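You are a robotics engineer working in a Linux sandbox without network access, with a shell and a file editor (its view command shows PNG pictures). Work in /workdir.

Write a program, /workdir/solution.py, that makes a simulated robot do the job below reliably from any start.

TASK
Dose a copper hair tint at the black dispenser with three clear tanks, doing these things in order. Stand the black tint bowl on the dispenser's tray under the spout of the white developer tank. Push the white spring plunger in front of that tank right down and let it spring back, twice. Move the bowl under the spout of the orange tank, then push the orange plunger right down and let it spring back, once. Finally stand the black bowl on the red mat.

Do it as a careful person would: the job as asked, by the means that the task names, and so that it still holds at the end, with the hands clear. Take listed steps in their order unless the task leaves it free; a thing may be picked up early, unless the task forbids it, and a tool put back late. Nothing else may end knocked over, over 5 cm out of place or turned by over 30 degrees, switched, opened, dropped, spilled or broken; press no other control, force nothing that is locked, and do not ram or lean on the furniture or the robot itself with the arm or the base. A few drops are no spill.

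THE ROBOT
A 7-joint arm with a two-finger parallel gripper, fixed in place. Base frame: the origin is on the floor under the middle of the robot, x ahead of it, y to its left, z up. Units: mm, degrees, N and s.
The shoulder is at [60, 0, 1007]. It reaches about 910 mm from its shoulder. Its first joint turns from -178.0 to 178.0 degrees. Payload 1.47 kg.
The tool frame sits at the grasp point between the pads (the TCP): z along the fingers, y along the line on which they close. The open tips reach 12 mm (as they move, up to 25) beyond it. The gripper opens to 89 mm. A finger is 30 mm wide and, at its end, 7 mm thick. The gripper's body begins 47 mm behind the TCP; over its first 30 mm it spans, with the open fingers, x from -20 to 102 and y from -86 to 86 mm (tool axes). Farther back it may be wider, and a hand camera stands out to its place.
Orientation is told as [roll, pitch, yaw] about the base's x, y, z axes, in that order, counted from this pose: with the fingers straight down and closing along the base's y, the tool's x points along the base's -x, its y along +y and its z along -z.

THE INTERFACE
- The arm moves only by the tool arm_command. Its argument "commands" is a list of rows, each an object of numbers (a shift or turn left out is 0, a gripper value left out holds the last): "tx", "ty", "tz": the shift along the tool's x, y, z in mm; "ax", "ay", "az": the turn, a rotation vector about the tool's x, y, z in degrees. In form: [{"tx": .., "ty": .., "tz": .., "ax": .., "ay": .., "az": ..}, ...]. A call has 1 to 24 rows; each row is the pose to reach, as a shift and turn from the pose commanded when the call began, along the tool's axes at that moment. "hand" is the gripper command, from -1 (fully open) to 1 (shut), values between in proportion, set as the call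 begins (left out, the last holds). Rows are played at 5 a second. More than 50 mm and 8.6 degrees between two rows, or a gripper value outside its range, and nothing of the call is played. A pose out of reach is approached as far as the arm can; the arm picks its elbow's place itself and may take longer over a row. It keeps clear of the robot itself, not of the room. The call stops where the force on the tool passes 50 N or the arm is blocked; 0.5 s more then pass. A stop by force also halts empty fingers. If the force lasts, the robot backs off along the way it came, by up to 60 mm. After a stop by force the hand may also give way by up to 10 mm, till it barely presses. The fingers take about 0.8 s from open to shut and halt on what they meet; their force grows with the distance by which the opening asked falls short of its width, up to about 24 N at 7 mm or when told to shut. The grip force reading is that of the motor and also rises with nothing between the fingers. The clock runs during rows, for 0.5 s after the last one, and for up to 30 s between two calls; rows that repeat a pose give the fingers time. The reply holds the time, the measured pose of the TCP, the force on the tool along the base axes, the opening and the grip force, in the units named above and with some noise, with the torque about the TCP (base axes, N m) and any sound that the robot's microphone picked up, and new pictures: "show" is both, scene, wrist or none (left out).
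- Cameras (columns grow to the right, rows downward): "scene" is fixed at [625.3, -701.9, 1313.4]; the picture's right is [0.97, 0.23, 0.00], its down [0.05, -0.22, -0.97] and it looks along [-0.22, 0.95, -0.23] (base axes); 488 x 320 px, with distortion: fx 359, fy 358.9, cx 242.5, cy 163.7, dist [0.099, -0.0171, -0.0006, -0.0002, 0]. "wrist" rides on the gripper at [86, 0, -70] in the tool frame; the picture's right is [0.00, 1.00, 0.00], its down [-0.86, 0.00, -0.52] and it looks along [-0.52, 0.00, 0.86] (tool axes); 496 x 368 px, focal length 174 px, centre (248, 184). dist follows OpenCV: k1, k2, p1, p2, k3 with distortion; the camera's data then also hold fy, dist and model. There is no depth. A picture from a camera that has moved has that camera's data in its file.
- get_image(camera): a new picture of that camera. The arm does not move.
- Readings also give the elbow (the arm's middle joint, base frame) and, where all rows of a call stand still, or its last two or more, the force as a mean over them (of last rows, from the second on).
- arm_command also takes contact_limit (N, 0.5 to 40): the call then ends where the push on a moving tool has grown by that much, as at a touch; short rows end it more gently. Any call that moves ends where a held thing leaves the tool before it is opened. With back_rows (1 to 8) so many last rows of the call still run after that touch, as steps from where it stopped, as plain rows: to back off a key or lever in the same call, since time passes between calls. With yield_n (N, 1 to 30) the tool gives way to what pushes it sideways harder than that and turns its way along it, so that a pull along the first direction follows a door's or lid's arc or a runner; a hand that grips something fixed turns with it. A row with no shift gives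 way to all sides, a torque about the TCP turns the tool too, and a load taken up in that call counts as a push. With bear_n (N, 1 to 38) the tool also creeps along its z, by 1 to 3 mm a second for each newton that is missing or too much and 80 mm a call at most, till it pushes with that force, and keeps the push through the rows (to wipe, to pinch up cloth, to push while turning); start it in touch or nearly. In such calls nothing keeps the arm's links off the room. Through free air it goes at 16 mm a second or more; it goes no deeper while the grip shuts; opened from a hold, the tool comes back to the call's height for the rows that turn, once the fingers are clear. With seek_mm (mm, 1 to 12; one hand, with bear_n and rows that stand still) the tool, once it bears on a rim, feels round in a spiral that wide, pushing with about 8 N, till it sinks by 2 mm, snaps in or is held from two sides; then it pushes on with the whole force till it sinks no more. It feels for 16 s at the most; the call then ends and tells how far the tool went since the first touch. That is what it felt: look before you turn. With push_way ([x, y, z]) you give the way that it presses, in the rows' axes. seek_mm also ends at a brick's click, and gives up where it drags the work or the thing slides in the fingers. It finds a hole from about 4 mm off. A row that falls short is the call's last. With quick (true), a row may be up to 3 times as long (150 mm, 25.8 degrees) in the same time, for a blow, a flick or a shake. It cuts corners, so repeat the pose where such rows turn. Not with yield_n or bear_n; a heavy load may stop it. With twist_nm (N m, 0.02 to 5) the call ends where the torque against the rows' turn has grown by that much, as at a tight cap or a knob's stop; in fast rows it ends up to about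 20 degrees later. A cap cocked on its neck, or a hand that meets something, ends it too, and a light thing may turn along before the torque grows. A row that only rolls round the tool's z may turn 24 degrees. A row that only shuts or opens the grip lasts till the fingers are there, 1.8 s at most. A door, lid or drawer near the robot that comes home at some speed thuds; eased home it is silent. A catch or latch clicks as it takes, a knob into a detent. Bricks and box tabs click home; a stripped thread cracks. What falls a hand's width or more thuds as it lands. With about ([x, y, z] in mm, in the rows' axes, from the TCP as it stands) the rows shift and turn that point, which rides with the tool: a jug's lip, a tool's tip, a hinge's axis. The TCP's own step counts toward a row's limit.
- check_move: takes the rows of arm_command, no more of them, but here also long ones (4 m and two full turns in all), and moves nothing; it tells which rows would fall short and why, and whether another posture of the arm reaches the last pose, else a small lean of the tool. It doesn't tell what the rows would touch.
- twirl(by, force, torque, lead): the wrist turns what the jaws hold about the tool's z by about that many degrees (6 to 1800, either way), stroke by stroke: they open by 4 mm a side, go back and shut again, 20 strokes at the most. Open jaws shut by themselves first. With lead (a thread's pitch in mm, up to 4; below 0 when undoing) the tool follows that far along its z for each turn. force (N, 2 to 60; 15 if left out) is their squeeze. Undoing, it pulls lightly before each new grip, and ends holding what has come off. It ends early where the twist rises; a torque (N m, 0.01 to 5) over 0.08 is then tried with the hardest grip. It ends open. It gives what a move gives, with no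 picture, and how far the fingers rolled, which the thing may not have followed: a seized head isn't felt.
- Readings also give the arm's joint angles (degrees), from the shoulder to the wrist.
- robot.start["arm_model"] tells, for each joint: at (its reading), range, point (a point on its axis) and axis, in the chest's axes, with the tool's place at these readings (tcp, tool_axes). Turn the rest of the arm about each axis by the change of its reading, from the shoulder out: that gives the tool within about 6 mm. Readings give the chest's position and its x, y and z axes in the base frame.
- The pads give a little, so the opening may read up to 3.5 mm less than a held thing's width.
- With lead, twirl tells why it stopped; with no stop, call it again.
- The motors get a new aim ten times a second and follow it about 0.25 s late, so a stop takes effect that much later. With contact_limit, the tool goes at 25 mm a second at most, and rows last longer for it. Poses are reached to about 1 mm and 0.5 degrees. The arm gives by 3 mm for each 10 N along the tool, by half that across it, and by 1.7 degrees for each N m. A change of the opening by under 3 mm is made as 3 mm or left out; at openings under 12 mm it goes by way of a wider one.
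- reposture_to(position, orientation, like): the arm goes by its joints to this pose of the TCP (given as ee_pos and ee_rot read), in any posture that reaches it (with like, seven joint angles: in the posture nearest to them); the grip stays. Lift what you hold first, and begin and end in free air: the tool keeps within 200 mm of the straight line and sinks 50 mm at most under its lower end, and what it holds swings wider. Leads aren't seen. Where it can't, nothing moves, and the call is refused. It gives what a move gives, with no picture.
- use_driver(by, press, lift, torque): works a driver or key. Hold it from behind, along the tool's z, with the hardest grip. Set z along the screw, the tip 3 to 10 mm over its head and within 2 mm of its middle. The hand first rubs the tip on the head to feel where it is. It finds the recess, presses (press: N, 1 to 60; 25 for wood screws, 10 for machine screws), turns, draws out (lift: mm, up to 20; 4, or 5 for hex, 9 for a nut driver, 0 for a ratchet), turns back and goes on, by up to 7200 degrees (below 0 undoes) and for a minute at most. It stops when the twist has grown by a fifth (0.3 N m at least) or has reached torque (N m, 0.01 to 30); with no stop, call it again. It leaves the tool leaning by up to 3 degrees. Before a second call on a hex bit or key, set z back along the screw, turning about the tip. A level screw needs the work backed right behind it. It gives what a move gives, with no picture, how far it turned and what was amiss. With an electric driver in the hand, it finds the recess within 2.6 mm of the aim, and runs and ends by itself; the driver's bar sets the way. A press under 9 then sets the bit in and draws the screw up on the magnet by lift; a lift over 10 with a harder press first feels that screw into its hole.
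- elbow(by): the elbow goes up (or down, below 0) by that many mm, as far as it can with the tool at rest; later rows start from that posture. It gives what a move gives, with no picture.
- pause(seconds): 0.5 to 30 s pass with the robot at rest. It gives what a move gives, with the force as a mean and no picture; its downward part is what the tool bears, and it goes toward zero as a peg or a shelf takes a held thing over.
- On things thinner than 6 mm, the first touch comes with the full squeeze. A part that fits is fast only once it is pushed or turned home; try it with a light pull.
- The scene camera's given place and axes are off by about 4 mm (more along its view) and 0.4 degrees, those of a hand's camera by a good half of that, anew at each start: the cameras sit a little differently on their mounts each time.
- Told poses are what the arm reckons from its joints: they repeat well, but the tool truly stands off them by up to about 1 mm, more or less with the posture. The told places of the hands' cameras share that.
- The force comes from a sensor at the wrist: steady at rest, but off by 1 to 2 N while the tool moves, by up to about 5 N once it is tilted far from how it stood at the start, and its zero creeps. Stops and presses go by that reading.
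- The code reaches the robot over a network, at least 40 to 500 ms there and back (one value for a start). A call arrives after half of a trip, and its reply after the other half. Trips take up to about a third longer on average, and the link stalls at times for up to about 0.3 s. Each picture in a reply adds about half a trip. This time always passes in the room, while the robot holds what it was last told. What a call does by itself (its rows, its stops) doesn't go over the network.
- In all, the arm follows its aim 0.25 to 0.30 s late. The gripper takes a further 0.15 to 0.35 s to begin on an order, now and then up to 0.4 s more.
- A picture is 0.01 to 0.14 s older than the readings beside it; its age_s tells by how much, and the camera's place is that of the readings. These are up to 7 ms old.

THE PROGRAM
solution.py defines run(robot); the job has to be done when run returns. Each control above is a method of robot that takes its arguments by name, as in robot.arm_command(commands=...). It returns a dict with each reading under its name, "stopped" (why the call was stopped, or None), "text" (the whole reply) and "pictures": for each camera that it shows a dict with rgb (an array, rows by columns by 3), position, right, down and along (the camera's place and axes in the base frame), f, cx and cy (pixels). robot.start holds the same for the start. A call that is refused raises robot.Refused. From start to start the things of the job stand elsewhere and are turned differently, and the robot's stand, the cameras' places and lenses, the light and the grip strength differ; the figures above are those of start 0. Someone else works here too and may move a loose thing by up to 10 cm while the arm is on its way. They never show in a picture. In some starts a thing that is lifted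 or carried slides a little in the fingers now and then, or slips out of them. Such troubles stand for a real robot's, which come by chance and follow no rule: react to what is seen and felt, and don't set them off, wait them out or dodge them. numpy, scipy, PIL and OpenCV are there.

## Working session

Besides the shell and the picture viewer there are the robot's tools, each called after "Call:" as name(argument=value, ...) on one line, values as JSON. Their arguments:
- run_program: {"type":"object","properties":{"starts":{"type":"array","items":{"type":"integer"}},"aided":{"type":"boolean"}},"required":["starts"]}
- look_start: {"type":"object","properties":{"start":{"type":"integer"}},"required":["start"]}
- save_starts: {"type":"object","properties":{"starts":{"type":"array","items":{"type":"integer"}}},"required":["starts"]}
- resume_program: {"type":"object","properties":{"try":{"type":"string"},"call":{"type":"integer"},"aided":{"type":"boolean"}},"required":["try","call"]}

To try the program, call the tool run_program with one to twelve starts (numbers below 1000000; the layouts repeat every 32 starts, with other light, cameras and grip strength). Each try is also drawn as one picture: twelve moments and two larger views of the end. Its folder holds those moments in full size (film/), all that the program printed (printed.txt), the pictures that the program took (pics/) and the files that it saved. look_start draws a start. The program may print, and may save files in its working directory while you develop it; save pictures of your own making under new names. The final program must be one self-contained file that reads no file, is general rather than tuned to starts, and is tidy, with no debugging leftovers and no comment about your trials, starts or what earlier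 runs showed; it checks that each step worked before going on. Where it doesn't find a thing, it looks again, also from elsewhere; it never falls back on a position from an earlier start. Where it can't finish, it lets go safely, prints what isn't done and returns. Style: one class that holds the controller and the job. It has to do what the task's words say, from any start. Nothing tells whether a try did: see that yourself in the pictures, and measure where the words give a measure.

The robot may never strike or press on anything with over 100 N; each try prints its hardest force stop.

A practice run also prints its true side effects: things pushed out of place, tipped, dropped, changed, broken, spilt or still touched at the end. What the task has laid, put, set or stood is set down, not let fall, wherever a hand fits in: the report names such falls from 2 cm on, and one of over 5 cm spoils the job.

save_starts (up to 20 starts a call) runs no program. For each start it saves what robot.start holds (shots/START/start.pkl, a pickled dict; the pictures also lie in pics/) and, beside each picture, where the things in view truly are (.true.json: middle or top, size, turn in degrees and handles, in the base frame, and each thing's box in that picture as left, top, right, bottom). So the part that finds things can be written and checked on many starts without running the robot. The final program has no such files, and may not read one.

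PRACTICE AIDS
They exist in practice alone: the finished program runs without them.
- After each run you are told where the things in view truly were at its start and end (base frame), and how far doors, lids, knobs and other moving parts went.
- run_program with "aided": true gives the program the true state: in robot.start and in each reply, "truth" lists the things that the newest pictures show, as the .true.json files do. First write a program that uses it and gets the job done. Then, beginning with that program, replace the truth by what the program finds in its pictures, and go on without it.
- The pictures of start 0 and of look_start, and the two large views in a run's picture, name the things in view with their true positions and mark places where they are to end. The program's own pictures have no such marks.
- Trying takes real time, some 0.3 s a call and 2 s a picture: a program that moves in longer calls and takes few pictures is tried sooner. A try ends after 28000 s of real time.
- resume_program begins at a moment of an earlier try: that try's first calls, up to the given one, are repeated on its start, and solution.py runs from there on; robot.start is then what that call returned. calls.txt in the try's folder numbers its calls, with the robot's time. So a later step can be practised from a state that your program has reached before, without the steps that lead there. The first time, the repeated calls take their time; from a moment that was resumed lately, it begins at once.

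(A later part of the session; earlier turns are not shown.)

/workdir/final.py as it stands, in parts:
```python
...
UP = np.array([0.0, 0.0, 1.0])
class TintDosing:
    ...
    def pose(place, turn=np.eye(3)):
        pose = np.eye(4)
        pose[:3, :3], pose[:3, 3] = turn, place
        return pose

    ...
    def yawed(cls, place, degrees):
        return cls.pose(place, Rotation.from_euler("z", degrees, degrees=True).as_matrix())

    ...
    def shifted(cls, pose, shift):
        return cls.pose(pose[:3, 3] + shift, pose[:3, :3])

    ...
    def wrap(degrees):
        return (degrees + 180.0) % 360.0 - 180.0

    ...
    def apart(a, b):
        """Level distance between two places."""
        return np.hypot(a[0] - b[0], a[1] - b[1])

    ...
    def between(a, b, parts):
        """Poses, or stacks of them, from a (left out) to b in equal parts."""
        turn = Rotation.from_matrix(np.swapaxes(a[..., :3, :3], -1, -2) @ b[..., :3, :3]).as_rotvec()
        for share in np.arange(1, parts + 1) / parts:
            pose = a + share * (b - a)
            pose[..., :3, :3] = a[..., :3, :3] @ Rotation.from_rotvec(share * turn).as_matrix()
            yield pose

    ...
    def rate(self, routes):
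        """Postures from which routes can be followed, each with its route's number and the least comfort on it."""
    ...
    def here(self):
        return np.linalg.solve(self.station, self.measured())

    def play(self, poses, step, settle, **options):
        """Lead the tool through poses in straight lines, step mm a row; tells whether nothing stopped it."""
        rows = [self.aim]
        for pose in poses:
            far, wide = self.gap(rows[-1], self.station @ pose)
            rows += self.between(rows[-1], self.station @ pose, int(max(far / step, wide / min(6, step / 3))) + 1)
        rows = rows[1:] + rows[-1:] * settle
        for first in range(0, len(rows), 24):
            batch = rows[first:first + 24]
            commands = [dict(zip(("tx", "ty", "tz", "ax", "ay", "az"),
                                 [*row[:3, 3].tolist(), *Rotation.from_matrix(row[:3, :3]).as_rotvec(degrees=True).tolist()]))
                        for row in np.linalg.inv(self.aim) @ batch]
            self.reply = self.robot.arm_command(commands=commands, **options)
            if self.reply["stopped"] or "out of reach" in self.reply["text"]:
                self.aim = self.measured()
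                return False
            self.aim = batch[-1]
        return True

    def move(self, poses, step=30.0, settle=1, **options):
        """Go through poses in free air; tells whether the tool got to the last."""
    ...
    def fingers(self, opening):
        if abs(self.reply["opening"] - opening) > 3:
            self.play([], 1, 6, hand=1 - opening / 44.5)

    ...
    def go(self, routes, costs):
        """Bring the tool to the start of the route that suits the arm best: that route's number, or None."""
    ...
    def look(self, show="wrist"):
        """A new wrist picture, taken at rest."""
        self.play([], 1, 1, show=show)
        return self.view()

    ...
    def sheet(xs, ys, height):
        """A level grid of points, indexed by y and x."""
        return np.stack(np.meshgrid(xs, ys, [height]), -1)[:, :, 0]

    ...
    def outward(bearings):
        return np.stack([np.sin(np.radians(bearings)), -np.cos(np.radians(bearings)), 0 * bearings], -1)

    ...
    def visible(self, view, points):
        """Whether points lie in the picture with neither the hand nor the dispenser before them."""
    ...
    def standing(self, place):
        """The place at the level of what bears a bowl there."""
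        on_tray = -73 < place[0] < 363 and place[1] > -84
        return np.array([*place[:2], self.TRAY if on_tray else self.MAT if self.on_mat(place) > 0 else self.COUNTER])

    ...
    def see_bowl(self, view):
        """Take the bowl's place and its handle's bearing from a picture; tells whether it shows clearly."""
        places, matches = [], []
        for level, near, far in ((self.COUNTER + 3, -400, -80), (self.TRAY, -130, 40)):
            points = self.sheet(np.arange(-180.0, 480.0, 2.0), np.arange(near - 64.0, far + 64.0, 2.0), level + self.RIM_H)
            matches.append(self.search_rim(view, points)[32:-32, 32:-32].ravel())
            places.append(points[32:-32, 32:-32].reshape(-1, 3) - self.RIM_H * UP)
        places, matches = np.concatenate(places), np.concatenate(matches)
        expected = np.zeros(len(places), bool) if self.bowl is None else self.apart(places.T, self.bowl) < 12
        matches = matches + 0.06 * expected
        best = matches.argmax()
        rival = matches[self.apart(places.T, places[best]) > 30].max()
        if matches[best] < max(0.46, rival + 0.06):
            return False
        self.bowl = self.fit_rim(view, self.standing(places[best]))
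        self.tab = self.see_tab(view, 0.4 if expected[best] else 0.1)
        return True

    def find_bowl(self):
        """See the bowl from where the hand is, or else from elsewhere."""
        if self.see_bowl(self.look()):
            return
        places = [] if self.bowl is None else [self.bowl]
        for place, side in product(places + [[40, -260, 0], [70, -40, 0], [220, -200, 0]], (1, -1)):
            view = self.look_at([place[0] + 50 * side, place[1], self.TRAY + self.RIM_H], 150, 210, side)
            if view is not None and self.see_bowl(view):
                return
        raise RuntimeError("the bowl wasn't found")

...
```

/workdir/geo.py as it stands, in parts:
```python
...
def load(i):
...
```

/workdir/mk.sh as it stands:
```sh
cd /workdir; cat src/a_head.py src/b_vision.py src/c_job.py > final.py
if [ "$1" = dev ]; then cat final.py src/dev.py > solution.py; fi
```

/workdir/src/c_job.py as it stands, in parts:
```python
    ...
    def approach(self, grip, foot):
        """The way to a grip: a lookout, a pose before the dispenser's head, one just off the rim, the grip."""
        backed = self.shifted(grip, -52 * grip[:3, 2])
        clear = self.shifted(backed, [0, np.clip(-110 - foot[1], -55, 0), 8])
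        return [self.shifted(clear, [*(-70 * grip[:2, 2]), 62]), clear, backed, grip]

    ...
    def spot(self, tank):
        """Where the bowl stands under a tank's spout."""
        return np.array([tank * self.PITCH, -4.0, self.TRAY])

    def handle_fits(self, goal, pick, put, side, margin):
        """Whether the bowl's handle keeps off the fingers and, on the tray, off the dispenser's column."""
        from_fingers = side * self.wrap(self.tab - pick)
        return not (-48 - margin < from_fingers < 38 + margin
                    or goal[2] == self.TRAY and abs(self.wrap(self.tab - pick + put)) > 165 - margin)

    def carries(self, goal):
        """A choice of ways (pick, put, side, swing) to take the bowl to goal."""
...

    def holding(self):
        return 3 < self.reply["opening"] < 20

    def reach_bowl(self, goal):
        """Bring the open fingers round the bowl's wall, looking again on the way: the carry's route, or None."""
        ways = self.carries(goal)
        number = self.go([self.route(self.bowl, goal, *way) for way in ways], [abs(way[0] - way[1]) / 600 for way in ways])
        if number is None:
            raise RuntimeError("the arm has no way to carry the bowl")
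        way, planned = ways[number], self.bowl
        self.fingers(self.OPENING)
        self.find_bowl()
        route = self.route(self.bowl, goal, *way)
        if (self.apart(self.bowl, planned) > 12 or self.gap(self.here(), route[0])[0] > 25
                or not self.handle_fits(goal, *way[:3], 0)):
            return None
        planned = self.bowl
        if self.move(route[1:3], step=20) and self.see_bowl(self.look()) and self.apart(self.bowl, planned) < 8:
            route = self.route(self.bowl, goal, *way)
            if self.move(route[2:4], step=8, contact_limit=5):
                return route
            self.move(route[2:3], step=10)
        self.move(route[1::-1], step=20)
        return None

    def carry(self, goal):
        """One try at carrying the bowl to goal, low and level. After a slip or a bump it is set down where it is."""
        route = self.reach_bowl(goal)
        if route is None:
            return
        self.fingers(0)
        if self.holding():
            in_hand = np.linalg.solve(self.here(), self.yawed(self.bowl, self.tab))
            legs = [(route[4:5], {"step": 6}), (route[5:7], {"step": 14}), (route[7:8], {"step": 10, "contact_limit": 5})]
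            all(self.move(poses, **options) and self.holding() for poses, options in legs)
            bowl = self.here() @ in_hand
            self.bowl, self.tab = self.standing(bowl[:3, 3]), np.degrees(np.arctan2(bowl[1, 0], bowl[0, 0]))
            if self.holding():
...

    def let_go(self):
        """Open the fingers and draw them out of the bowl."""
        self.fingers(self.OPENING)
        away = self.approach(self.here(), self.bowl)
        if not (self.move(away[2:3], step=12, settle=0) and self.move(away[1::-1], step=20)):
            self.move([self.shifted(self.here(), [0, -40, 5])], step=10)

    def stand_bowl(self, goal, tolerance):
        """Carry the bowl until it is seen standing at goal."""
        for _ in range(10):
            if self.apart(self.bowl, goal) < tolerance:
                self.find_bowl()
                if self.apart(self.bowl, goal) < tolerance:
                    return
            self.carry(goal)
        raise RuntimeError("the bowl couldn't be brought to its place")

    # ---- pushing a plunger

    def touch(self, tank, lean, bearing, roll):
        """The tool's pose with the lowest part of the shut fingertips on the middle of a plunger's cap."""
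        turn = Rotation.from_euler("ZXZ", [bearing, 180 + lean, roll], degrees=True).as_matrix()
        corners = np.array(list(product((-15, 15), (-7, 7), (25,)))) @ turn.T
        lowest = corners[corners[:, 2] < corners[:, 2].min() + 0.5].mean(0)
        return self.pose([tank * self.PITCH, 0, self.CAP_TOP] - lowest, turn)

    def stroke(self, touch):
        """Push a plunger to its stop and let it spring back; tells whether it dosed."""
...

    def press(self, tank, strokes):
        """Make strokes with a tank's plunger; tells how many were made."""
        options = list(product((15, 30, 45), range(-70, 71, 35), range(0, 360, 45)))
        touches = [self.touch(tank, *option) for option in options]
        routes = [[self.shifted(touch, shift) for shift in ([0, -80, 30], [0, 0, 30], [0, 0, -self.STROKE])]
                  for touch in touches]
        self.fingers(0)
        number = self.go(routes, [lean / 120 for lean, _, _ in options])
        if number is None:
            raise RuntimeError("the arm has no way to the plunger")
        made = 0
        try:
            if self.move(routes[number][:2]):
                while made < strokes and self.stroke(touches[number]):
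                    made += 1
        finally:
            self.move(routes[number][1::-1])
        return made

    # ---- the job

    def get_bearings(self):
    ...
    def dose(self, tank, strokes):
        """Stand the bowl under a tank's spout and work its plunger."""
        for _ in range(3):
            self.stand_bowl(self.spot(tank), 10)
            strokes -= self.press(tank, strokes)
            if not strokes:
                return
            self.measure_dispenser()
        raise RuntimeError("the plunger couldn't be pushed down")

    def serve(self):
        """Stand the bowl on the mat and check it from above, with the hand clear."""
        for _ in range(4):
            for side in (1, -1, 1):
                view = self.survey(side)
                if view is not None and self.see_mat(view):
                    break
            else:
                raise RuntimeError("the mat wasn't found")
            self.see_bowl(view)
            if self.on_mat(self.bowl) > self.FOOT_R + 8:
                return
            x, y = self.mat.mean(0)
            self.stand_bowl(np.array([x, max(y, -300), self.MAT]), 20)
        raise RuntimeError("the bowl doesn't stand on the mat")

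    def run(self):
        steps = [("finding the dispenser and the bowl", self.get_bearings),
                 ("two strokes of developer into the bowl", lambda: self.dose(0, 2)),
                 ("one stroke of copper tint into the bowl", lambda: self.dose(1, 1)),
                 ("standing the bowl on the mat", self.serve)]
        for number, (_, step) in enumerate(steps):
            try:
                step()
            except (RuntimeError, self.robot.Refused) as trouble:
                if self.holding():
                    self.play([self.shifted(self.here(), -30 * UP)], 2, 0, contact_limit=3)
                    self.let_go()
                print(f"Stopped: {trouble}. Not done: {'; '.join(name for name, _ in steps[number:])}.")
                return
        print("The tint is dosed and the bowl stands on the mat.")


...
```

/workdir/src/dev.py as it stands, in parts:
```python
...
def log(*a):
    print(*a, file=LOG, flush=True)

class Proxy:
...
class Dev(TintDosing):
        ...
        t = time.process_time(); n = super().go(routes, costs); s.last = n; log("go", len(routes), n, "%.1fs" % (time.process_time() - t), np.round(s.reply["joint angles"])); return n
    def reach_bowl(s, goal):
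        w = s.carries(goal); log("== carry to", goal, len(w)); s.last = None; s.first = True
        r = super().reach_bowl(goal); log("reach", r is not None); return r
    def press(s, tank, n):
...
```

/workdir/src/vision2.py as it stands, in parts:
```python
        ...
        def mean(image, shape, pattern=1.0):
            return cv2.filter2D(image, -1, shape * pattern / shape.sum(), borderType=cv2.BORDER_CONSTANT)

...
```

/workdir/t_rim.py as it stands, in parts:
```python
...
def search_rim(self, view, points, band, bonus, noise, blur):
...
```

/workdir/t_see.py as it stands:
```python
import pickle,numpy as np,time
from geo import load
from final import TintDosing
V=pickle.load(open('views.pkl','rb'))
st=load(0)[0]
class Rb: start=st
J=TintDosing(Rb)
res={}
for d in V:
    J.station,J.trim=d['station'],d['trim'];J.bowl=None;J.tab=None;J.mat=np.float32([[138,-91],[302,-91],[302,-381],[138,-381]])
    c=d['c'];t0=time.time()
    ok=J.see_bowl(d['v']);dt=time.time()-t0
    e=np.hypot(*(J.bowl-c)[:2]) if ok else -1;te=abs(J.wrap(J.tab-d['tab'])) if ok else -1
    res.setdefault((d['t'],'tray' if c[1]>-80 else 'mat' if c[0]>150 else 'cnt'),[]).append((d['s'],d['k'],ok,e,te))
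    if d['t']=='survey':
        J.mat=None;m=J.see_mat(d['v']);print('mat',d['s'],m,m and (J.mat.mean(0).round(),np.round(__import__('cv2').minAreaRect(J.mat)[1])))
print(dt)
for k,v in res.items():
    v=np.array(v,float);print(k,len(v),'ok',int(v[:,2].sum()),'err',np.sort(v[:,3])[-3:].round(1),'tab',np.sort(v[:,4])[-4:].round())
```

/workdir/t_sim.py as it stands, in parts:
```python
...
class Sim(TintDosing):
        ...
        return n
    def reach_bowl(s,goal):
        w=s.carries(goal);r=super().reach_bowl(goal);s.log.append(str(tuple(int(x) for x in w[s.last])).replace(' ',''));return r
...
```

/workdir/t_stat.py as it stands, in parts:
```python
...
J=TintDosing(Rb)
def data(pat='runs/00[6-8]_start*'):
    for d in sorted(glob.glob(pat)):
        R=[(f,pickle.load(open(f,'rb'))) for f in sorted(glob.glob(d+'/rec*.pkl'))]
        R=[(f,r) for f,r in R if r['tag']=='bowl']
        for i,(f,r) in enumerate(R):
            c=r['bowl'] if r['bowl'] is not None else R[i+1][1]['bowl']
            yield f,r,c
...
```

```bash
cd /workdir; cat > t_moved.py <<'EOF'
import sys,glob,pickle,numpy as np
from t_sim import Sim
for d in sorted(sum((glob.glob('runs/%s_start*'%a) for a in sys.argv[1:]),[]),key=lambda d:int(d.split('start')[1])):
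    n=int(d.split('start')[1]);s=Sim(n%32)
    R=[pickle.load(open(f,'rb')) for f in sorted(glob.glob(d+'/rec*.pkl'))[:7]];R=[r for r in R if r['tag']=='bowl' and r['ok']]
    st=R[0]['station'];e=np.linalg.inv(s.true)@st
    print(n,'bowl',np.round([s.apart(r['bowl'],s.b0[0]) for r in R]).astype(int),'tab',round(s.wrap(R[-1]['tab']-s.b0[1])),'station',e[:2,3].round(1),round(np.degrees(e[1,0]),2),end=' | ' if n%2 else '\n')
EOF
python t_moved.py 006 007 008; cat > t_empty.py <<'EOF'
from t_stat import *
o=[]
for f,r,c in data():
    J.station,J.trim=r['station'],r['trim'];v=r['v']
    if v['opening']<5: continue
    points = J.sheet(np.arange(-180.0, 280.0, 2.0), np.arange(-130 - 64.0, 40 + 64.0, 2.0), 942)
    M=J.search_rim(v, points).ravel();P=points.reshape(-1, 3)
    for x in (0,145):
        if J.apart(c,[x,-4])>60: o.append(M[J.apart(P.T,[x,-4])<12].max())
print('\nempty spot',len(o),np.percentile(o,[50,90,99,100]).round(2))
EOF
python t_empty.py
```

```text
64 bowl [1 1 1 1] tab -1 station [ 1.  -1.1] 0.07
65 bowl [1 0 2 0] tab 0 station [-0.1  0.3] 0.09 | 66 bowl [1 1 1 0] tab -1 station [0.9 1.9] -0.05
67 bowl [1 1 1 2] tab -1 station [-2.6 -0.3] 0.3 | 68 bowl [1 1 1 0] tab 0 station [-0.6  1.6] 0.25
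69 bowl [1 1 2 1] tab 2 station [-4.1  0.5] 0.44 | 70 bowl [3 3 2 2] tab -1 station [1.3 0.3] 0.13
71 bowl [1 0 2 1] tab -1 station [-1.5 -0.4] 0.09 | 72 bowl [2 1 1 1] tab 1 station [-1.4  0.8] 0.02
73 bowl [1 1 0 0] tab -1 station [-0.1 -2.2] 0.19 | 74 bowl [2 2 2 1] tab 0 station [ 0.8 -1.7] 0.1
75 bowl [1 1 2 1] tab 0 station [1.2 1.5] 0.05 | 76 bowl [3 3 3 2] tab 1 station [-0.9  1.2] -0.17
77 bowl [2 2 3 2] tab 1 station [-1.5 -0.8] -0.08 | 78 bowl [2 2 1 0] tab 1 station [ 0.6 -0.9] -0.05
79 bowl [2 1 2 1] tab 1 station [1.  1.4] -0.08 | 80 bowl [2 2 2 2] tab 1 station [2.6 0.7] -0.42
81 bowl [2 1 1 1] tab 1 station [ 0.1 -0.4] 0.1 | 82 bowl [3 3 4 1] tab 0 station [-0.4  1.9] 0.29
83 bowl [0 0 0 1] tab 2 station [-0.4  0.1] -0.24 | 84 bowl [1 1 1] tab 0 station [-1.2  0.6] -0.06
85 bowl [1 1 1 1] tab 0 station [ 0.2 -0.7] 0.01 | 86 bowl [2 0 2 0] tab 0 station [-2.1  0.9] 0.14
87 bowl [1 1 2 1] tab 1 station [ 0.6 -1.3] -0.13 | 88 bowl [2 1 2] tab 0 station [-2.   1.2] -0.22
89 bowl [1 0 3 2] tab 0 station [-1.4  1.5] 0.33 | 
empty spot 312 [0.07 0.15 0.24 0.29]
```

```bash
cd /workdir; grep -E "^(==|bowl|reach)|o[0-9]\.[1-9]|o1[0-9]\." runs/007_start69/log.txt | cut -c1-135 | sed 's/contact_limit/cl/' | head -60; for d in runs/00[78]_*; do echo -n "${d#*start}: "; grep -oE " o(1?[0-9]\.[1-9]|[1-9]\.0|1[0-9]\.0)" $d/log.txt | tr -d '\no' ; echo; done
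```

```text
bowl rec4 True ['0.61@[ -18. -240.]', '0.33@[ -2. -42.]'] [ -17.  -238.1  880. ] 94 was None None
bowl rec5 True ['0.88@[ -16. -240.]', '0.44@[250. -50.]'] [ -16.  -239.6  880. ] 94 was [ -17.  -238.1  880. ] 94
== carry to [  0.  -4. 892.] 36
bowl rec6 True ['0.82@[ -16. -238.]', '0.33@[218. -74.]'] [ -15.6 -237.4  880. ] 94 was [ -16.  -239.6  880. ] 94
bowl rec7 True ['0.81@[ -16. -240.]', '0.29@[ -26. -120.]'] [ -15.2 -238.6  880. ] 96 was [ -15.6 -237.4  880. ] 94
reach True
   #16 t33 arm n6 {'hand': 1.0} -> [ -48.1 -286.   931.6] F[ 0.2 -0.4  1.3] o7.6 
   #17 t35 arm n5  -> [ -47.8 -285.6  951.6] F[ 0.1 -0.3  0.1] o7.6 
   #18 t38 arm n10  -> [ -32.8 -182.   950.9] F[ 0.  -0.5  0.2] o7.6 
   #19 t44 arm n15 {'cl': 5} -> [-33.2 -50.6 951.4] F[ 0.  -0.6  0.2] o7.6 
   #20 t46 arm n8 {'cl': 3} -> [-33.7 -50.5 944. ] F[ 0.2 -0.5  1.4] o7.6 stopped in row 6: the force on the tool changed by
bowl rec8 True ['0.18@[-116. -328.]', '0.76@[-2. -2.]'] [ -1.7  -3.4 892. ] 100 was [ -0.2  -3.3 892. ] 95.98516285499373
== press 0 2
== carry to [145.  -4. 892.] 9
bowl rec9 True ['0.18@[ -40. -302.]', '0.58@[-2. -6.]'] [ -0.6  -9.3 892. ] 98 was [ -1.7  -3.4 892. ] 100
bowl rec10 True ['0.12@[ -16. -116.]', '0.54@[ 0. -4.]'] [ -1.2  -5.2 892. ] 96 was [ -0.6  -9.3 892. ] 98
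reach True
   #45 t95 arm n6 {'hand': 1.0} -> [-37.3 -49.2 943.4] F[ 0.4 -0.5  0.9] o7.9 
   #46 t96 arm n3  -> [-37.8 -49.1 951.5] F[-0.1 -0.3 -0.5] o7.9 
   #47 t100 arm n14  -> [109.1 -73.7 950.6] F[ 0.2 -0.2 -0.3] o7.9 
   #48 t101 arm n4 {'cl': 5} -> [108.6 -47.6 951.3] F[-0.1 -0.3 -0.1] o7.9 
   #49 t103 arm n8 {'cl': 3} -> [108.4 -47.7 944.1] F[ 0.2 -0.6  0.8] o7.9 stopped in row 6: the force on the tool changed b
bowl rec11 True ['0.18@[312. -82.]', '0.56@[142.  -8.]'] [142.8  -8.8 892. ] 100 was [144.7  -3.6 892. ] 96.0
== press 1 1
bowl rec13 True ['0.26@[ -22. -340.]', '0.56@[140.  -4.]'] [141.5  -4.  892. ] 96 was [142.8  -8.8 892. ] 100
== carry to [ 221.5 -235.   887. ] 200
bowl rec14 True ['0.15@[302. -82.]', '0.59@[140.  -6.]'] [140.8  -8.1 892. ] 96 was [141.5  -4.  892. ] 96
bowl rec15 True ['0.15@[158. -86.]', '0.49@[142.  -4.]'] [141.2  -5.1 892. ] 94 was [140.8  -8.1 892. ] 96
reach True
   #75 t158 arm n6 {'hand': 1.0} -> [177.1 -49.7 942.7] F[ 0.2 -0.6  0.7] o8.3 
   #76 t159 arm n3  -> [177.  -49.8 949.8] F[ 0.1 -0.2 -1.2] o8.3 
bowl rec16 True ['0.69@[ 228. -220.]', '0.36@[ 42. -94.]'] [ 229.6 -220.5  887. ] 80 was [ 220.8 -235.3  887. ] 94.07882719498863
bowl rec18 True ['0.85@[ 234. -222.]', '0.35@[264. -56.]'] [ 236.5 -220.3  887. ] 80 was [ 229.6 -220.5  887. ] 80
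65:  8.4 7.9 7.9 7.9 7.9 8.4 7.9 7.7 7.7 7.7 7.9 7.9 7.9 7.9 7.9
67:  9.0 9.0 9.0 9.0 9.0 8.0 8.0 7.7 7.7 7.7 8.3 8.3 8.3 8.3 8.3
68:  9.0 9.0 9.0 9.0 9.0 9.0 9.0 9.0 9.0 8.3 8.3 8.3 8.3 8.3 8.3
69:  7.6 7.6 7.6 7.6 7.6 7.9 7.9 7.9 7.9 7.9 8.3 8.3 4.0 4.0 4.0
70:  8.5 8.5 8.5 8.5 8.5 8.7 8.7 8.7 8.7 8.7 8.5 8.5 8.5 8.5 8.5
71:  8.4 8.4 8.4 8.4 8.4 6.7 6.7 6.7 6.7 6.7 8.4 8.4 8.1 8.1 8.1
72:  8.3 8.3 8.3 8.3 8.3 8.3 8.3 8.3 8.3 8.3 8.3 8.3 8.3 8.3 8.3
73:  6.6 6.6 6.6 6.6 6.6 8.4 8.4 8.4 8.0 8.0 7.7 7.7 7.7 7.7 7.7
74:  9.0 9.0 9.0 9.0 9.0 8.6 8.6 8.6 8.6 8.6 9.0 8.6 8.6 8.6 8.6
75:  7.9 7.9 7.9 7.9 7.9 8.6 8.6 8.6 8.6 8.6 7.9 7.9 7.9 7.9 7.9
76:  8.0 8.0 8.0 8.0 8.0 8.0 7.6 7.6 7.6 7.6 8.4 8.4 8.4 8.4 8.4
77:  7.7 7.7 7.7 7.7 7.7 8.3 8.3 8.3 8.3 8.3 8.0 8.0 8.0 8.0 8.0
78:  7.9 7.9 7.9 7.9 7.9 8.8 8.8 8.8 8.8 8.8 8.8 8.8 8.8 8.8 8.8
79:  8.4 8.4 8.4 8.4 8.4 8.4 8.4 8.4 8.4 8.4 8.4 8.4 8.4 8.4 8.4
80:  7.2 7.2 7.2 7.2 7.2 8.8 8.5 8.5 8.5 8.5 8.8 8.8 8.8 8.5 8.5
81:  8.1 8.1 8.1 8.1 8.1 8.1 8.1 8.1 8.1 8.1 8.4 8.4 8.4 8.4 8.4
82:  8.8 8.8 8.8 8.8 8.8 8.0 8.0 8.0 8.0 8.0 8.0 8.0 8.0 8.0 8.0
83:  8.8 8.8 8.8 8.8 8.8 7.9 7.7 7.7 7.7 7.7 8.4 8.4 7.9 7.9 7.9
84:  8.4 8.4 8.4 8.4 8.4 8.4 8.4 8.4 8.4 8.4 8.4 8.4 8.4 8.4 8.4
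85:  8.4 8.4 8.4 8.4 8.4 8.4 8.1 8.1 8.1 8.1 8.1 8.1 8.1 8.1 8.1
86:  8.3 8.3 8.3 8.3 8.3 8.0 8.0 8.0 8.0 8.0 8.3 8.3 8.3 8.3 8.3
87:  8.4 8.4 8.4 8.4 8.4 8.8 8.8 8.4 8.4 8.4 8.4 8.4 8.4 8.4 8.4
88:  8.3 8.3 8.3 8.3 8.3 8.3 8.3 8.3 8.3 8.3 8.3 8.3 8.3 8.3 8.3
89:  8.0 8.0 8.0 8.0 8.0 8.0 8.0 7.7 7.7 7.7 7.7 7.7 7.7 7.7 7.7
```

```bash
cd /workdir; grep -A12 "#75 " runs/007_start69/log.txt | cut -c1-150; grep -A4 "#75 " runs/007_start69/log.txt >/dev/null; python - <<'EOF'
import cv2,glob,numpy as np
print(sorted(glob.glob('runs/007_start69/film/*')))
EOF
```

```text
   #75 t158 arm n6 {'hand': 1.0} -> [177.1 -49.7 942.7] F[ 0.2 -0.6  0.7] o8.3 
   #76 t159 arm n3  -> [177.  -49.8 949.8] F[ 0.1 -0.2 -1.2] o8.3 
   #77 t164 arm n21  -> [ 256.9 -280.2  950.4] F[0.  0.1 1.1] o4.0 
   #78 t165 arm n2 {'contact_limit': 5} -> [ 256.9 -279.8  950.6] F[-0.1 -0.4  1.2] o4.0 
   #79 t166 arm n11 {'contact_limit': 3} -> [ 257.1 -280.2  950.2] F[-0.2 -0.4  1.6] o4.0 stopped in row 3: the force on the tool changed by as much a
   #80 t169 arm n6 {'hand': 0.2359550561797753} -> [ 257.1 -280.2  950.2] F[ 0.  -0.3 -0.2] o33.8 
   #81 t170 arm n5  -> [ 230.6 -314.1  978.6] F[ 0.1 -0.5 -0.4] o33.8 
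   #82 t172 arm n7  -> [ 194.8 -360.3 1049. ] F[-0.2 -0.4 -0.3] o33.8 
   #83 t173 arm n1 {'show': 'wrist'} -> [ 195.  -360.1 1049. ] F[ 0.  -0.5 -0.3] o33.8 
bowl rec16 True ['0.69@[ 228. -220.]', '0.36@[ 42. -94.]'] [ 229.6 -220.5  887. ] 80 was [ 220.8 -235.3  887. ] 94.07882719498863
   #84 t176 arm n6 {'hand': 1.0} -> [ 194.9 -360.1 1049. ] F[ 0.  -0.3 -0.1] o0.0 
   #85 t178 rep n0  -> [ 125.6 -282.4 1128.7] F[-0.1 -0.6 -0.4] o0.0 
   #86 t180 rep n0  -> [  53.5 -233.9 1167.1] F[ 0.  -0.3 -0.1] o0.0 
['runs/007_start69/film/00_0s.png', 'runs/007_start69/film/01_6s.png', 'runs/007_start69/film/02_26s.png', 'runs/007_start69/film/03_44s.png', 'runs/007_start69/film/04_56s.png', 'runs/007_start69/film/05_74s.png', 'runs/007_start69/film/06_85s.png', 'runs/007_start69/film/07_106s.png', 'runs/007_start69/film/08_121s.png', 'runs/007_start69/film/09_136s.png', 'runs/007_start69/film/10_164s.png', 'runs/007_start69/film/11_181s.png']
```

```bash
cd /workdir; python - <<'EOF'
import cv2,glob,numpy as np
a=cv2.imread('runs/007_start69/film/10_164s.png');print(a.shape)
cv2.imwrite('v/a.png',cv2.resize(a,None,fx=2,fy=2,interpolation=cv2.INTER_CUBIC))
EOF
```

```text
(400, 640, 3)
```

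View /workdir/v/a.png

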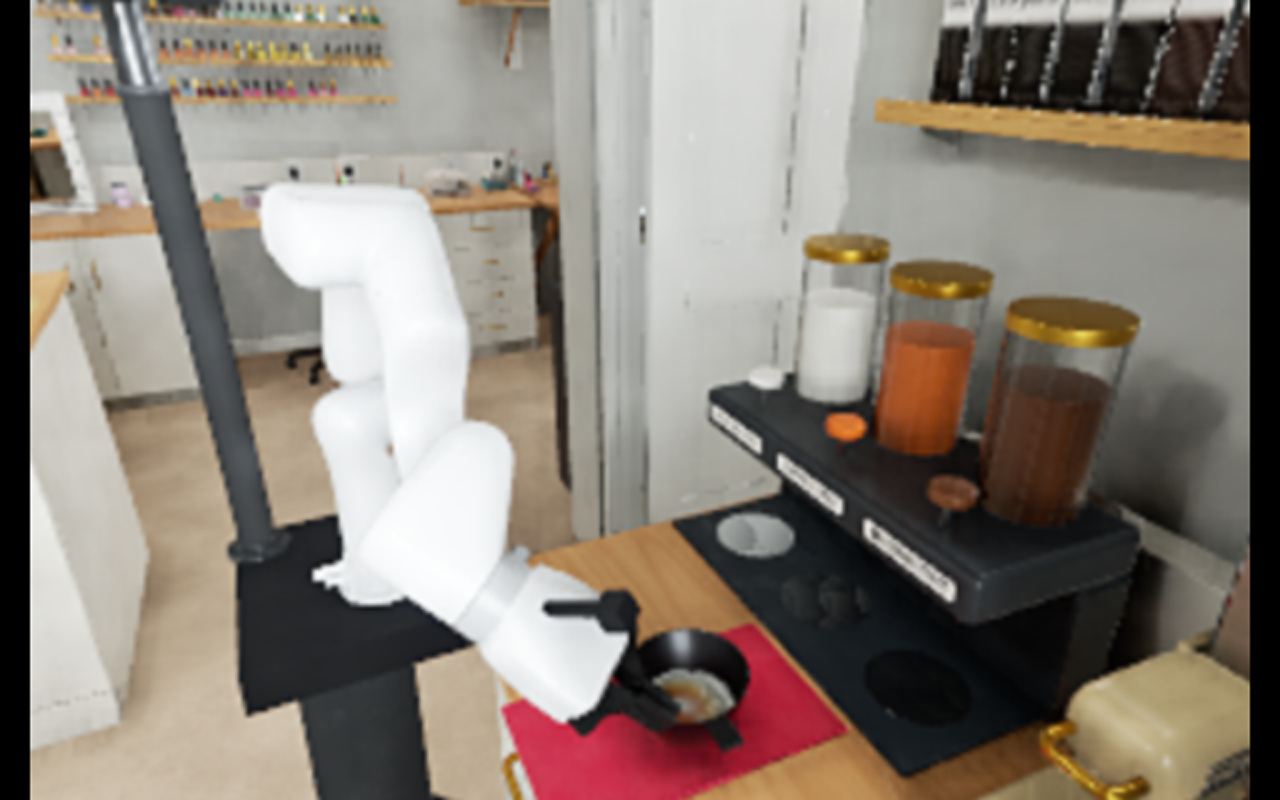

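```bash
cd /workdir; (timeout 560 python t_sim.py 0 32 1 > o1.txt &  timeout 560 python t_sim.py 0 32 2 > o2.txt; wait); grep -c " ok " o1.txt o2.txt; grep -v " ok " o1.txt o2.txt | cut -c1-200; cat o1.txt o2.txt | grep -oE "c-?0\.[0-2][0-9]" | sort | tr '\n' ' '
```

```text
o1.txt:32
o2.txt:32
```

```bash
cd /workdir; cat > t_pv.py <<'EOF'
import numpy as np
from itertools import product
from t_sim import Sim,UP
def frac(s,tool,tank):
    cam=s.station@tool@s.mount
    v=dict(s.robot.start['pictures']['wrist'],position=cam[:3,3],right=cam[:3,0],down=cam[:3,1],along=cam[:3,2],tool=s.station@tool,opening=0)
    return s.visible(v,s.spot(tank)+50*UP+52*s.outward(np.arange(0,360,10.))).mean()
s=Sim(0);s.station=s.true;s.doubt=0
options = list(product((15, 30, 45), range(-70, 71, 35), range(0, 360, 45)))
F=np.array([[frac(s,s.shifted(s.touch(0,*o),sh),0) for o in options] for sh in([0,0,14],[0,-80,30])])
for k in range(2):
  print(F[k].reshape(15,8).round(1)[[0,1,2,5,6,7,10,11,12]])
for i in range(32):
    s=Sim(i);s.station=s.true;s.doubt=0;out=[]
    for tank in(0,1):
        routes=[[s.shifted(s.touch(tank,*o),sh) for sh in ([0,-80,30],[0,0,30],[0,0,-22])] for o in options]
        st,ow,w=s.rate(routes)
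        out+=[w.max(),w[F[0][ow]>.55].max(initial=0),w[F[1][ow]>.65].max(initial=0)]
    print(i,np.round(out,1),end='\n' if i%3==2 else ' | ')
EOF
python t_pv.py
```

```text
[[0.4 0.4 0.1 0.  0.  0.  0.  0.2]
 [0.3 0.4 0.4 0.  0.  0.  0.  0. ]
 [0.  0.4 0.4 0.4 0.  0.  0.  0. ]
 [0.4 0.4 0.2 0.  0.  0.  0.  0.3]
 [0.4 0.5 0.2 0.2 0.  0.  0.  0.1]
 [0.2 0.4 0.3 0.4 0.2 0.  0.  0. ]
 [0.5 0.2 0.1 0.  0.  0.  0.  0.3]
 [0.5 0.2 0.1 0.2 0.  0.  0.  0.2]
 [0.3 0.2 0.1 0.2 0.4 0.  0.  0. ]]
[[0.6 0.6 0.5 0.3 0.  0.  0.3 0.4]
 [0.5 0.6 0.6 0.5 0.2 0.  0.1 0.4]
 [0.4 0.6 0.6 0.6 0.4 0.2 0.  0.2]
 [0.6 0.6 0.5 0.3 0.  0.  0.2 0.4]
 [0.6 0.8 0.7 0.5 0.3 0.1 0.2 0.3]
 [0.5 0.6 0.8 0.7 0.5 0.3 0.2 0.3]
 [0.7 0.8 0.3 0.2 0.  0.1 0.1 0.5]
 [0.7 0.9 0.9 0.4 0.4 0.3 0.1 0.4]
 [0.6 0.8 1.  0.8 0.6 0.4 0.1 0.4]]
0 [1. 0. 1. 1. 0. 1.] | 1 [1.  0.  1.  0.7 0.  0.7] | 2 [1.  0.  1.  1.  0.  0.9]
3 [1. 0. 1. 1. 0. 1.] | 4 [1. 0. 1. 1. 0. 1.] | 5 [1. 0. 1. 1. 0. 1.]
6 [0.5 0.  0.5 1.  0.  1. ] | 7 [1. 0. 1. 1. 0. 1.] | 8 [1. 0. 1. 1. 0. 1.]
9 [1. 0. 1. 1. 0. 1.] | 10 [0.7 0.  0.7 0.5 0.  0.5] | 11 [1. 0. 1. 1. 0. 1.]
12 [0.5 0.  0.5 1.  0.  1. ] | 13 [1. 0. 1. 1. 0. 1.] | 14 [1. 0. 1. 1. 0. 1.]
15 [1. 0. 1. 1. 0. 1.] | 16 [1. 0. 1. 1. 0. 1.] | 17 [0.3 0.  0.3 1.  0.  1. ]
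18 [1. 0. 1. 1. 0. 1.] | 19 [1. 0. 1. 1. 0. 1.] | 20 [0.7 0.  0.7 1.  0.  1. ]
21 [1. 0. 1. 1. 0. 1.] | 22 [1. 0. 1. 1. 0. 1.] | 23 [1. 0. 1. 1. 0. 1.]
24 [0.5 0.  0.5 1.  0.  1. ] | 25 [1. 0. 1. 1. 0. 1.] | 26 [1. 0. 1. 1. 0. 1.]
27 [1. 0. 1. 1. 0. 1.] | 28 [1. 0. 1. 1. 0. 1.] | 29 [1. 0. 1. 1. 0. 1.]
30 [1. 0. 1. 1. 0. 1.] | 31 [1.  0.  1.  0.7 0.  0.7] | 
```

```bash
cd /workdir; python - <<'EOF'
def sub(p,a,b,new):
    s=open(p).read();i=s.index(a);j=s.index(b,i) if b else len(s)
    open(p,'w').write(s[:i]+new+s[j:])
def rep(p,a,b):
    s=open(p).read();assert a in s,a;open(p,'w').write(s.replace(a,b))
V,C,A='src/b_vision.py','src/c_job.py','src/a_head.py'
rep(V,"matches = matches + 0.06 * expected","matches = matches + 0.1 * expected")
rep(V,"max(0.46, rival + 0.06)","max(0.5, rival + 0.06)")
rep(V,'''    def find_bowl(self):''','''    def bowl_stays(self, if_unseen):
        """Whether a new picture shows the bowl where it was."""
        place = self.bowl
        return self.apart(self.bowl, place) < 12 if self.see_bowl(self.look()) else if_unseen

    def rim_in_sight(self, tool):
        """The share of the bowl's rim that the wrist camera would see with the shut hand at a pose."""
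        right, down, along, position = (self.station @ tool @ self.mount)[:3].T
        view = dict(self.robot.start["pictures"]["wrist"], right=right, down=down, along=along, position=position,
                    tool=self.station @ tool, opening=0.0)
        rim = self.bowl + self.RIM_H * UP + self.RIM_R * self.outward(np.arange(0, 360, 10))
        return self.visible(view, rim).mean()

    def find_bowl(self):''')
sub(C,"    def holding(self):","    def let_go(self):",'''    def holding(self):
        return 1 < self.reply["opening"] < 20

    def reach_bowl(self, goal, just_seen):
        """Bring the open fingers round the bowl's wall, looking again on the way: the carry's route, or None."""
        ways = self.carries(goal)
        routes = [self.route(self.bowl, goal, *way) for way in ways]
        number = self.go(routes, [abs(pick - put) / 600 for pick, put, _, _ in ways])
        if number is None:
            raise RuntimeError("the arm has no way to carry the bowl")
        way = ways[number]
        self.fingers(self.OPENING)
        if not (self.bowl_stays(just_seen) and self.handle_fits(goal, *way[:3], 0)):
            return None
        route = self.route(self.bowl, goal, *way)
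        if self.move(route[1:3], step=20) and self.bowl_stays(just_seen):
            route = self.route(self.bowl, goal, *way)
            if self.move(route[2:4], step=8, contact_limit=5):
                return route
            self.move(route[2:3], step=10)
        self.move(route[1::-1], step=20)
        return None

    def carry(self, route):
        """Grip the bowl and carry it low and level. After a slide, a slip or a bump it is left where it has got to."""
        self.fingers(0)
        if self.holding():
            width, in_hand = self.reply["opening"], np.linalg.solve(self.here(), self.yawed(self.bowl, self.tab))
            for poses, options in ((route[4:5], {"step": 6}), (route[5:7], {"step": 14}),
                                   (route[7:8], {"step": 10, "contact_limit": 5})):
                if not self.move(poses, **options) or abs(self.reply["opening"] - width) > 2:
                    break
            bowl = self.here() @ in_hand
            self.bowl, self.tab = self.standing(bowl[:3, 3]), np.degrees(np.arctan2(bowl[1, 0], bowl[0, 0]))
        self.let_go()

''')
sub(C,"    def let_go(self):","    # ---- pushing",'''    def let_go(self):
        """Lower what the fingers hold till it stands, open them and draw them out of the bowl."""
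        if self.holding():
            self.play([self.shifted(self.here(), -34 * UP)], 2, 0, contact_limit=3)
        self.fingers(self.OPENING)
        away = self.approach(self.here(), self.bowl)
        if not (self.move(away[2:3], step=12, settle=0) and self.move(away[1::-1], step=20)):
            self.move([self.shifted(self.here(), [0, -40, 5])], step=10)

    def stand_bowl(self, goal, tolerance):
        """Carry the bowl until it is seen standing at goal."""
        for attempt in range(12):
            if self.apart(self.bowl, goal) >= tolerance:
                route = self.reach_bowl(goal, just_seen=attempt > 0)
                if route is not None:
                    self.carry(route)
            self.find_bowl()
            if self.apart(self.bowl, goal) < tolerance:
                return
        raise RuntimeError("the bowl couldn't be brought to its place")

''')
sub(C,"    def press(self, tank, strokes):","    # ---- the job",'''    def press(self, tank, strokes):
        """Make strokes with a tank's plunger as long as the bowl stays under its spout; tells how many were made."""
        touches = [self.touch(tank, *option) for option in product((15, 30, 45), range(-70, 71, 35), range(0, 360, 45))]
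        routes = [[self.shifted(touch, shift) for shift in ([0, -80, 30], [0, 0, 30], [0, 0, -self.STROKE])]
                  for touch in touches]
        self.fingers(0)
        number = self.go(routes, [touch[2, 2] / -2 - self.rim_in_sight(route[0]) for touch, route in zip(touches, routes)])
        if number is None:
            raise RuntimeError("the arm has no way to the plunger")
        before, above, _ = routes[number]
        for made in range(strokes):
            if not self.bowl_stays(if_unseen=True):
                return made
            try:
                if not (self.move([above]) and self.stroke(touches[number])):
                    return made
            finally:
                self.move([above, before])
        return strokes

''')
rep(C,'''        touches = [self.touch(tank, *option) for option in product((15, 30, 45), range(-70, 71, 35), range(0, 360, 45))]
''','''        options = list(product((15, 30, 45), range(-70, 71, 35), range(0, 360, 45)))
        touches = [self.touch(tank, *option) for option in options]
''')
rep(C,'''        number = self.go(routes, [touch[2, 2] / -2 - self.rim_in_sight(route[0]) for touch, route in zip(touches, routes)])
''','''        costs = [lean / 120 - self.rim_in_sight(route[0]) for (lean, _, _), route in zip(options, routes)]
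        number = self.go(routes, costs)
''')
rep(C,'''                    self.play([self.shifted(self.here(), -30 * UP)], 2, 0, contact_limit=3)
''','')
rep(C,"        for _ in range(3):\n            self.stand_bowl(self.spot(tank), 10)","        for _ in range(4):\n            self.stand_bowl(self.spot(tank), 10)")
rep(A,'''            commands = [dict(zip(("tx", "ty", "tz", "ax", "ay", "az"),
                                 [*row[:3, 3].tolist(), *Rotation.from_matrix(row[:3, :3]).as_rotvec(degrees=True).tolist()]))
                        for row in np.linalg.inv(self.aim) @ batch]
''','''            steps = np.linalg.inv(self.aim) @ batch
            steps = np.hstack([steps[:, :3, 3], Rotation.from_matrix(steps[:, :3, :3]).as_rotvec(degrees=True)])
            commands = [dict(zip(("tx", "ty", "tz", "ax", "ay", "az"), row)) for row in steps.tolist()]
''')
rep('src/dev.py','''    def reach_bowl(s, goal):''','''    def reach_bowl(s, goal, just_seen):''')
rep('src/dev.py','''super().reach_bowl(goal)''','''super().reach_bowl(goal, just_seen)''')
rep('t_sim.py','def reach_bowl(s,goal):','def reach_bowl(s,goal,just_seen):');rep('t_sim.py','super().reach_bowl(goal)','super().reach_bowl(goal,just_seen)')
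EOF
cat > src/fault.py <<'EOF'


class Fault(Dev):
    """Practice only: lets the bowl fall or shifts it behind the controller's back."""
    def __init__(s, p, plan):
        super().__init__(p); s.plan = dict(plan); s.nc = 0; s.np = 0
    def carry(s, route):
        s.nc += 1; share = s.plan.pop("drop%d" % s.nc, None)
        if share is None: return super().carry(route)
        log("FAULT drop", share)
        s.fingers(0); s.move(route[4:5], step=6)
        in_hand = np.linalg.solve(route[3], s.yawed(s.bowl, s.tab))
        leg, f = share
        s.move(route[5:leg] + [list(s.between(route[leg - 1], route[leg], 20))[int(f * 20) - 1]], step=14)
        s.fingers(22)
        bowl = s.here() @ in_hand
        s.bowl, s.tab = s.standing(bowl[:3, 3]), np.degrees(np.arctan2(bowl[1, 0], bowl[0, 0]))
        s.let_go()
    def shove(s, d):
        log("FAULT shove", d); was = s.bowl, s.tab
        s.stand_bowl(s.standing(s.bowl + [*d, 0]), 15); s.bowl, s.tab = was; log("FAULT done")
    def stand_bowl(s, goal, tol):
        key = "pre%d" % (0 if goal[0] == 0 else 1 if goal[0] == 145 else 2)
        if tol != 15 and key in s.plan: s.shove(s.plan.pop(key))
        return super().stand_bowl(goal, tol)
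    def press(s, tank, n):
        if "press%d" % tank in s.plan: s.shove(s.plan.pop("press%d" % tank))
        return super().press(tank, n)

PLANS = [
    {"drop1": (7, 0.25), "press1": (60, -10)},
    {"drop1": (7, 0.40), "pre2": (-20, -90)},
    {"press0": (10, -95), "drop5": (6, 0.3)},
    {"pre0": (85, 20), "pre1": (70, 10), "drop6": (6, 0.25)},
    {"pre0": (-30, -60), "press0": (-25, 20), "pre2": (95, 0)},
    {"drop1": (7, 0.33), "drop3": (6, 0.5), "drop5": (6, 0.33)},
]

def run(robot):
    p = Proxy(robot); k = int(abs(robot.start["pictures"]["scene"]["position"][0]) * 10) % len(PLANS)
    import os
    m = [int(x) for x in __import__("re").findall(r"start(\d+)", os.getcwd())]
    if m: k = m[-1] % len(PLANS)
    j = Fault(p, PLANS[k]); p.job = j; print("plan", k, PLANS[k])
    try:
        j.run()
    except Exception:
        traceback.print_exc(); log(traceback.format_exc())
    print("clock", j.reply["clock"], "calls", p.n, "left", j.plan)
EOF
sh mk.sh dev; awk 'length>120{print FILENAME": "FNR": "length}' final.py; timeout 500 python t_sim.py 5 8
```

```text
final.py: 568: 123
5 3 T1:131 T1:151 T1:109 [27 c0.87] (-30,-50,-1,62) T1:250 [120 c1.00] T1:256 [6 c0.84] (-42,-42,-1,55) T1:222 [120 c1.00] T1:83 T1:142 [168 c0.90] (-42,-72,-1,55) T1:142 ok 2.8s
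6 12 T1:37 T1:232 T1:102 [89 c0.54] (-58,-38,-1,62) T2:181 [120 c0.29] T1:117 [7 c0.98] (-38,-38,-1,62) T1:92 [120 c1.00] T1:252 T2:139 [56 c0.74] (-44,-44,-1,55) T1:134 ok 1.8s
7 7 T1:231 T1:203 T1:44 [57 c0.99] (-13,-33,-1,55) T1:254 [120 c1.00] T1:271 [16 c0.92] (-42,-42,-1,55) T1:244 [120 c1.00] T1:96 T1:148 [175 c0.90] (-50,-50,-1,62) T1:162 ok 3.6s
```

```bash
cd /workdir; python - <<'EOF'
def rep(p,a,b):
    s=open(p).read();assert a in s,a;open(p,'w').write(s.replace(a,b))
V,C='src/b_vision.py','src/c_job.py'
rep(C,"[lean / 120 - self.rim_in_sight(route[0]) for (lean, _, _), route in zip(options, routes)]","[lean / 120 - min(self.rim_in_sight(route[0]), 0.7) for (lean, _, _), route in zip(options, routes)]")
rep(V,'''            points = self.sheet(np.arange(-180.0, 480.0, 2.0), np.arange(near - 64.0, far + 64.0, 2.0), level + self.RIM_H)
''','''            points = self.sheet(np.arange(-200, 480, 2), np.arange(near - 64, far + 64, 2), level + self.RIM_H)
''')
EOF
sh mk.sh dev; cat src/fault.py >> solution.py; awk 'length>120{print FILENAME": "FNR": "length}' final.py; timeout 500 python t_sim.py 6 7; python t_see.py | tail -9
```

```text
6 12 T1:37 T1:232 T1:102 [89 c0.54] (-58,-38,-1,62) T2:113 [120 c0.50] T1:250 [7 c0.98] (-38,-38,-1,62) T1:92 [120 c1.00] T1:252 T2:139 [56 c0.74] (-44,-44,-1,55) T1:134 ok 1.8s
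('survey', 'cnt') 14 ok 12 err [1.9 2.1 2.6] tab [1. 1. 1. 1.]
('overlook', 'cnt') 7 ok 7 err [2.2 2.2 2.7] tab [  1.   1.   1. 116.]
('backed', 'cnt') 7 ok 7 err [1.7 2.4 2.6] tab [  1.   1.   2. 100.]
('backed2', 'tray') 13 ok 13 err [2.2 2.7 4.1] tab [ 69. 104. 117. 124.]
('overlook2', 'tray') 13 ok 13 err [2.3 4.  4. ] tab [ 11.  29.  93. 114.]
('overlook', 'tray') 13 ok 12 err [2.6 2.6 4.2] tab [  7.  11.  19. 158.]
('backed', 'tray') 12 ok 10 err [1.3 2.9 3. ] tab [ 11. 102. 117. 156.]
('backed2', 'mat') 6 ok 6 err [1.7 1.8 1.9] tab [  1.   2.   2. 109.]
('overlook2', 'mat') 6 ok 6 err [1.6 2.  2.6] tab [  0.   1.   1. 119.]
```

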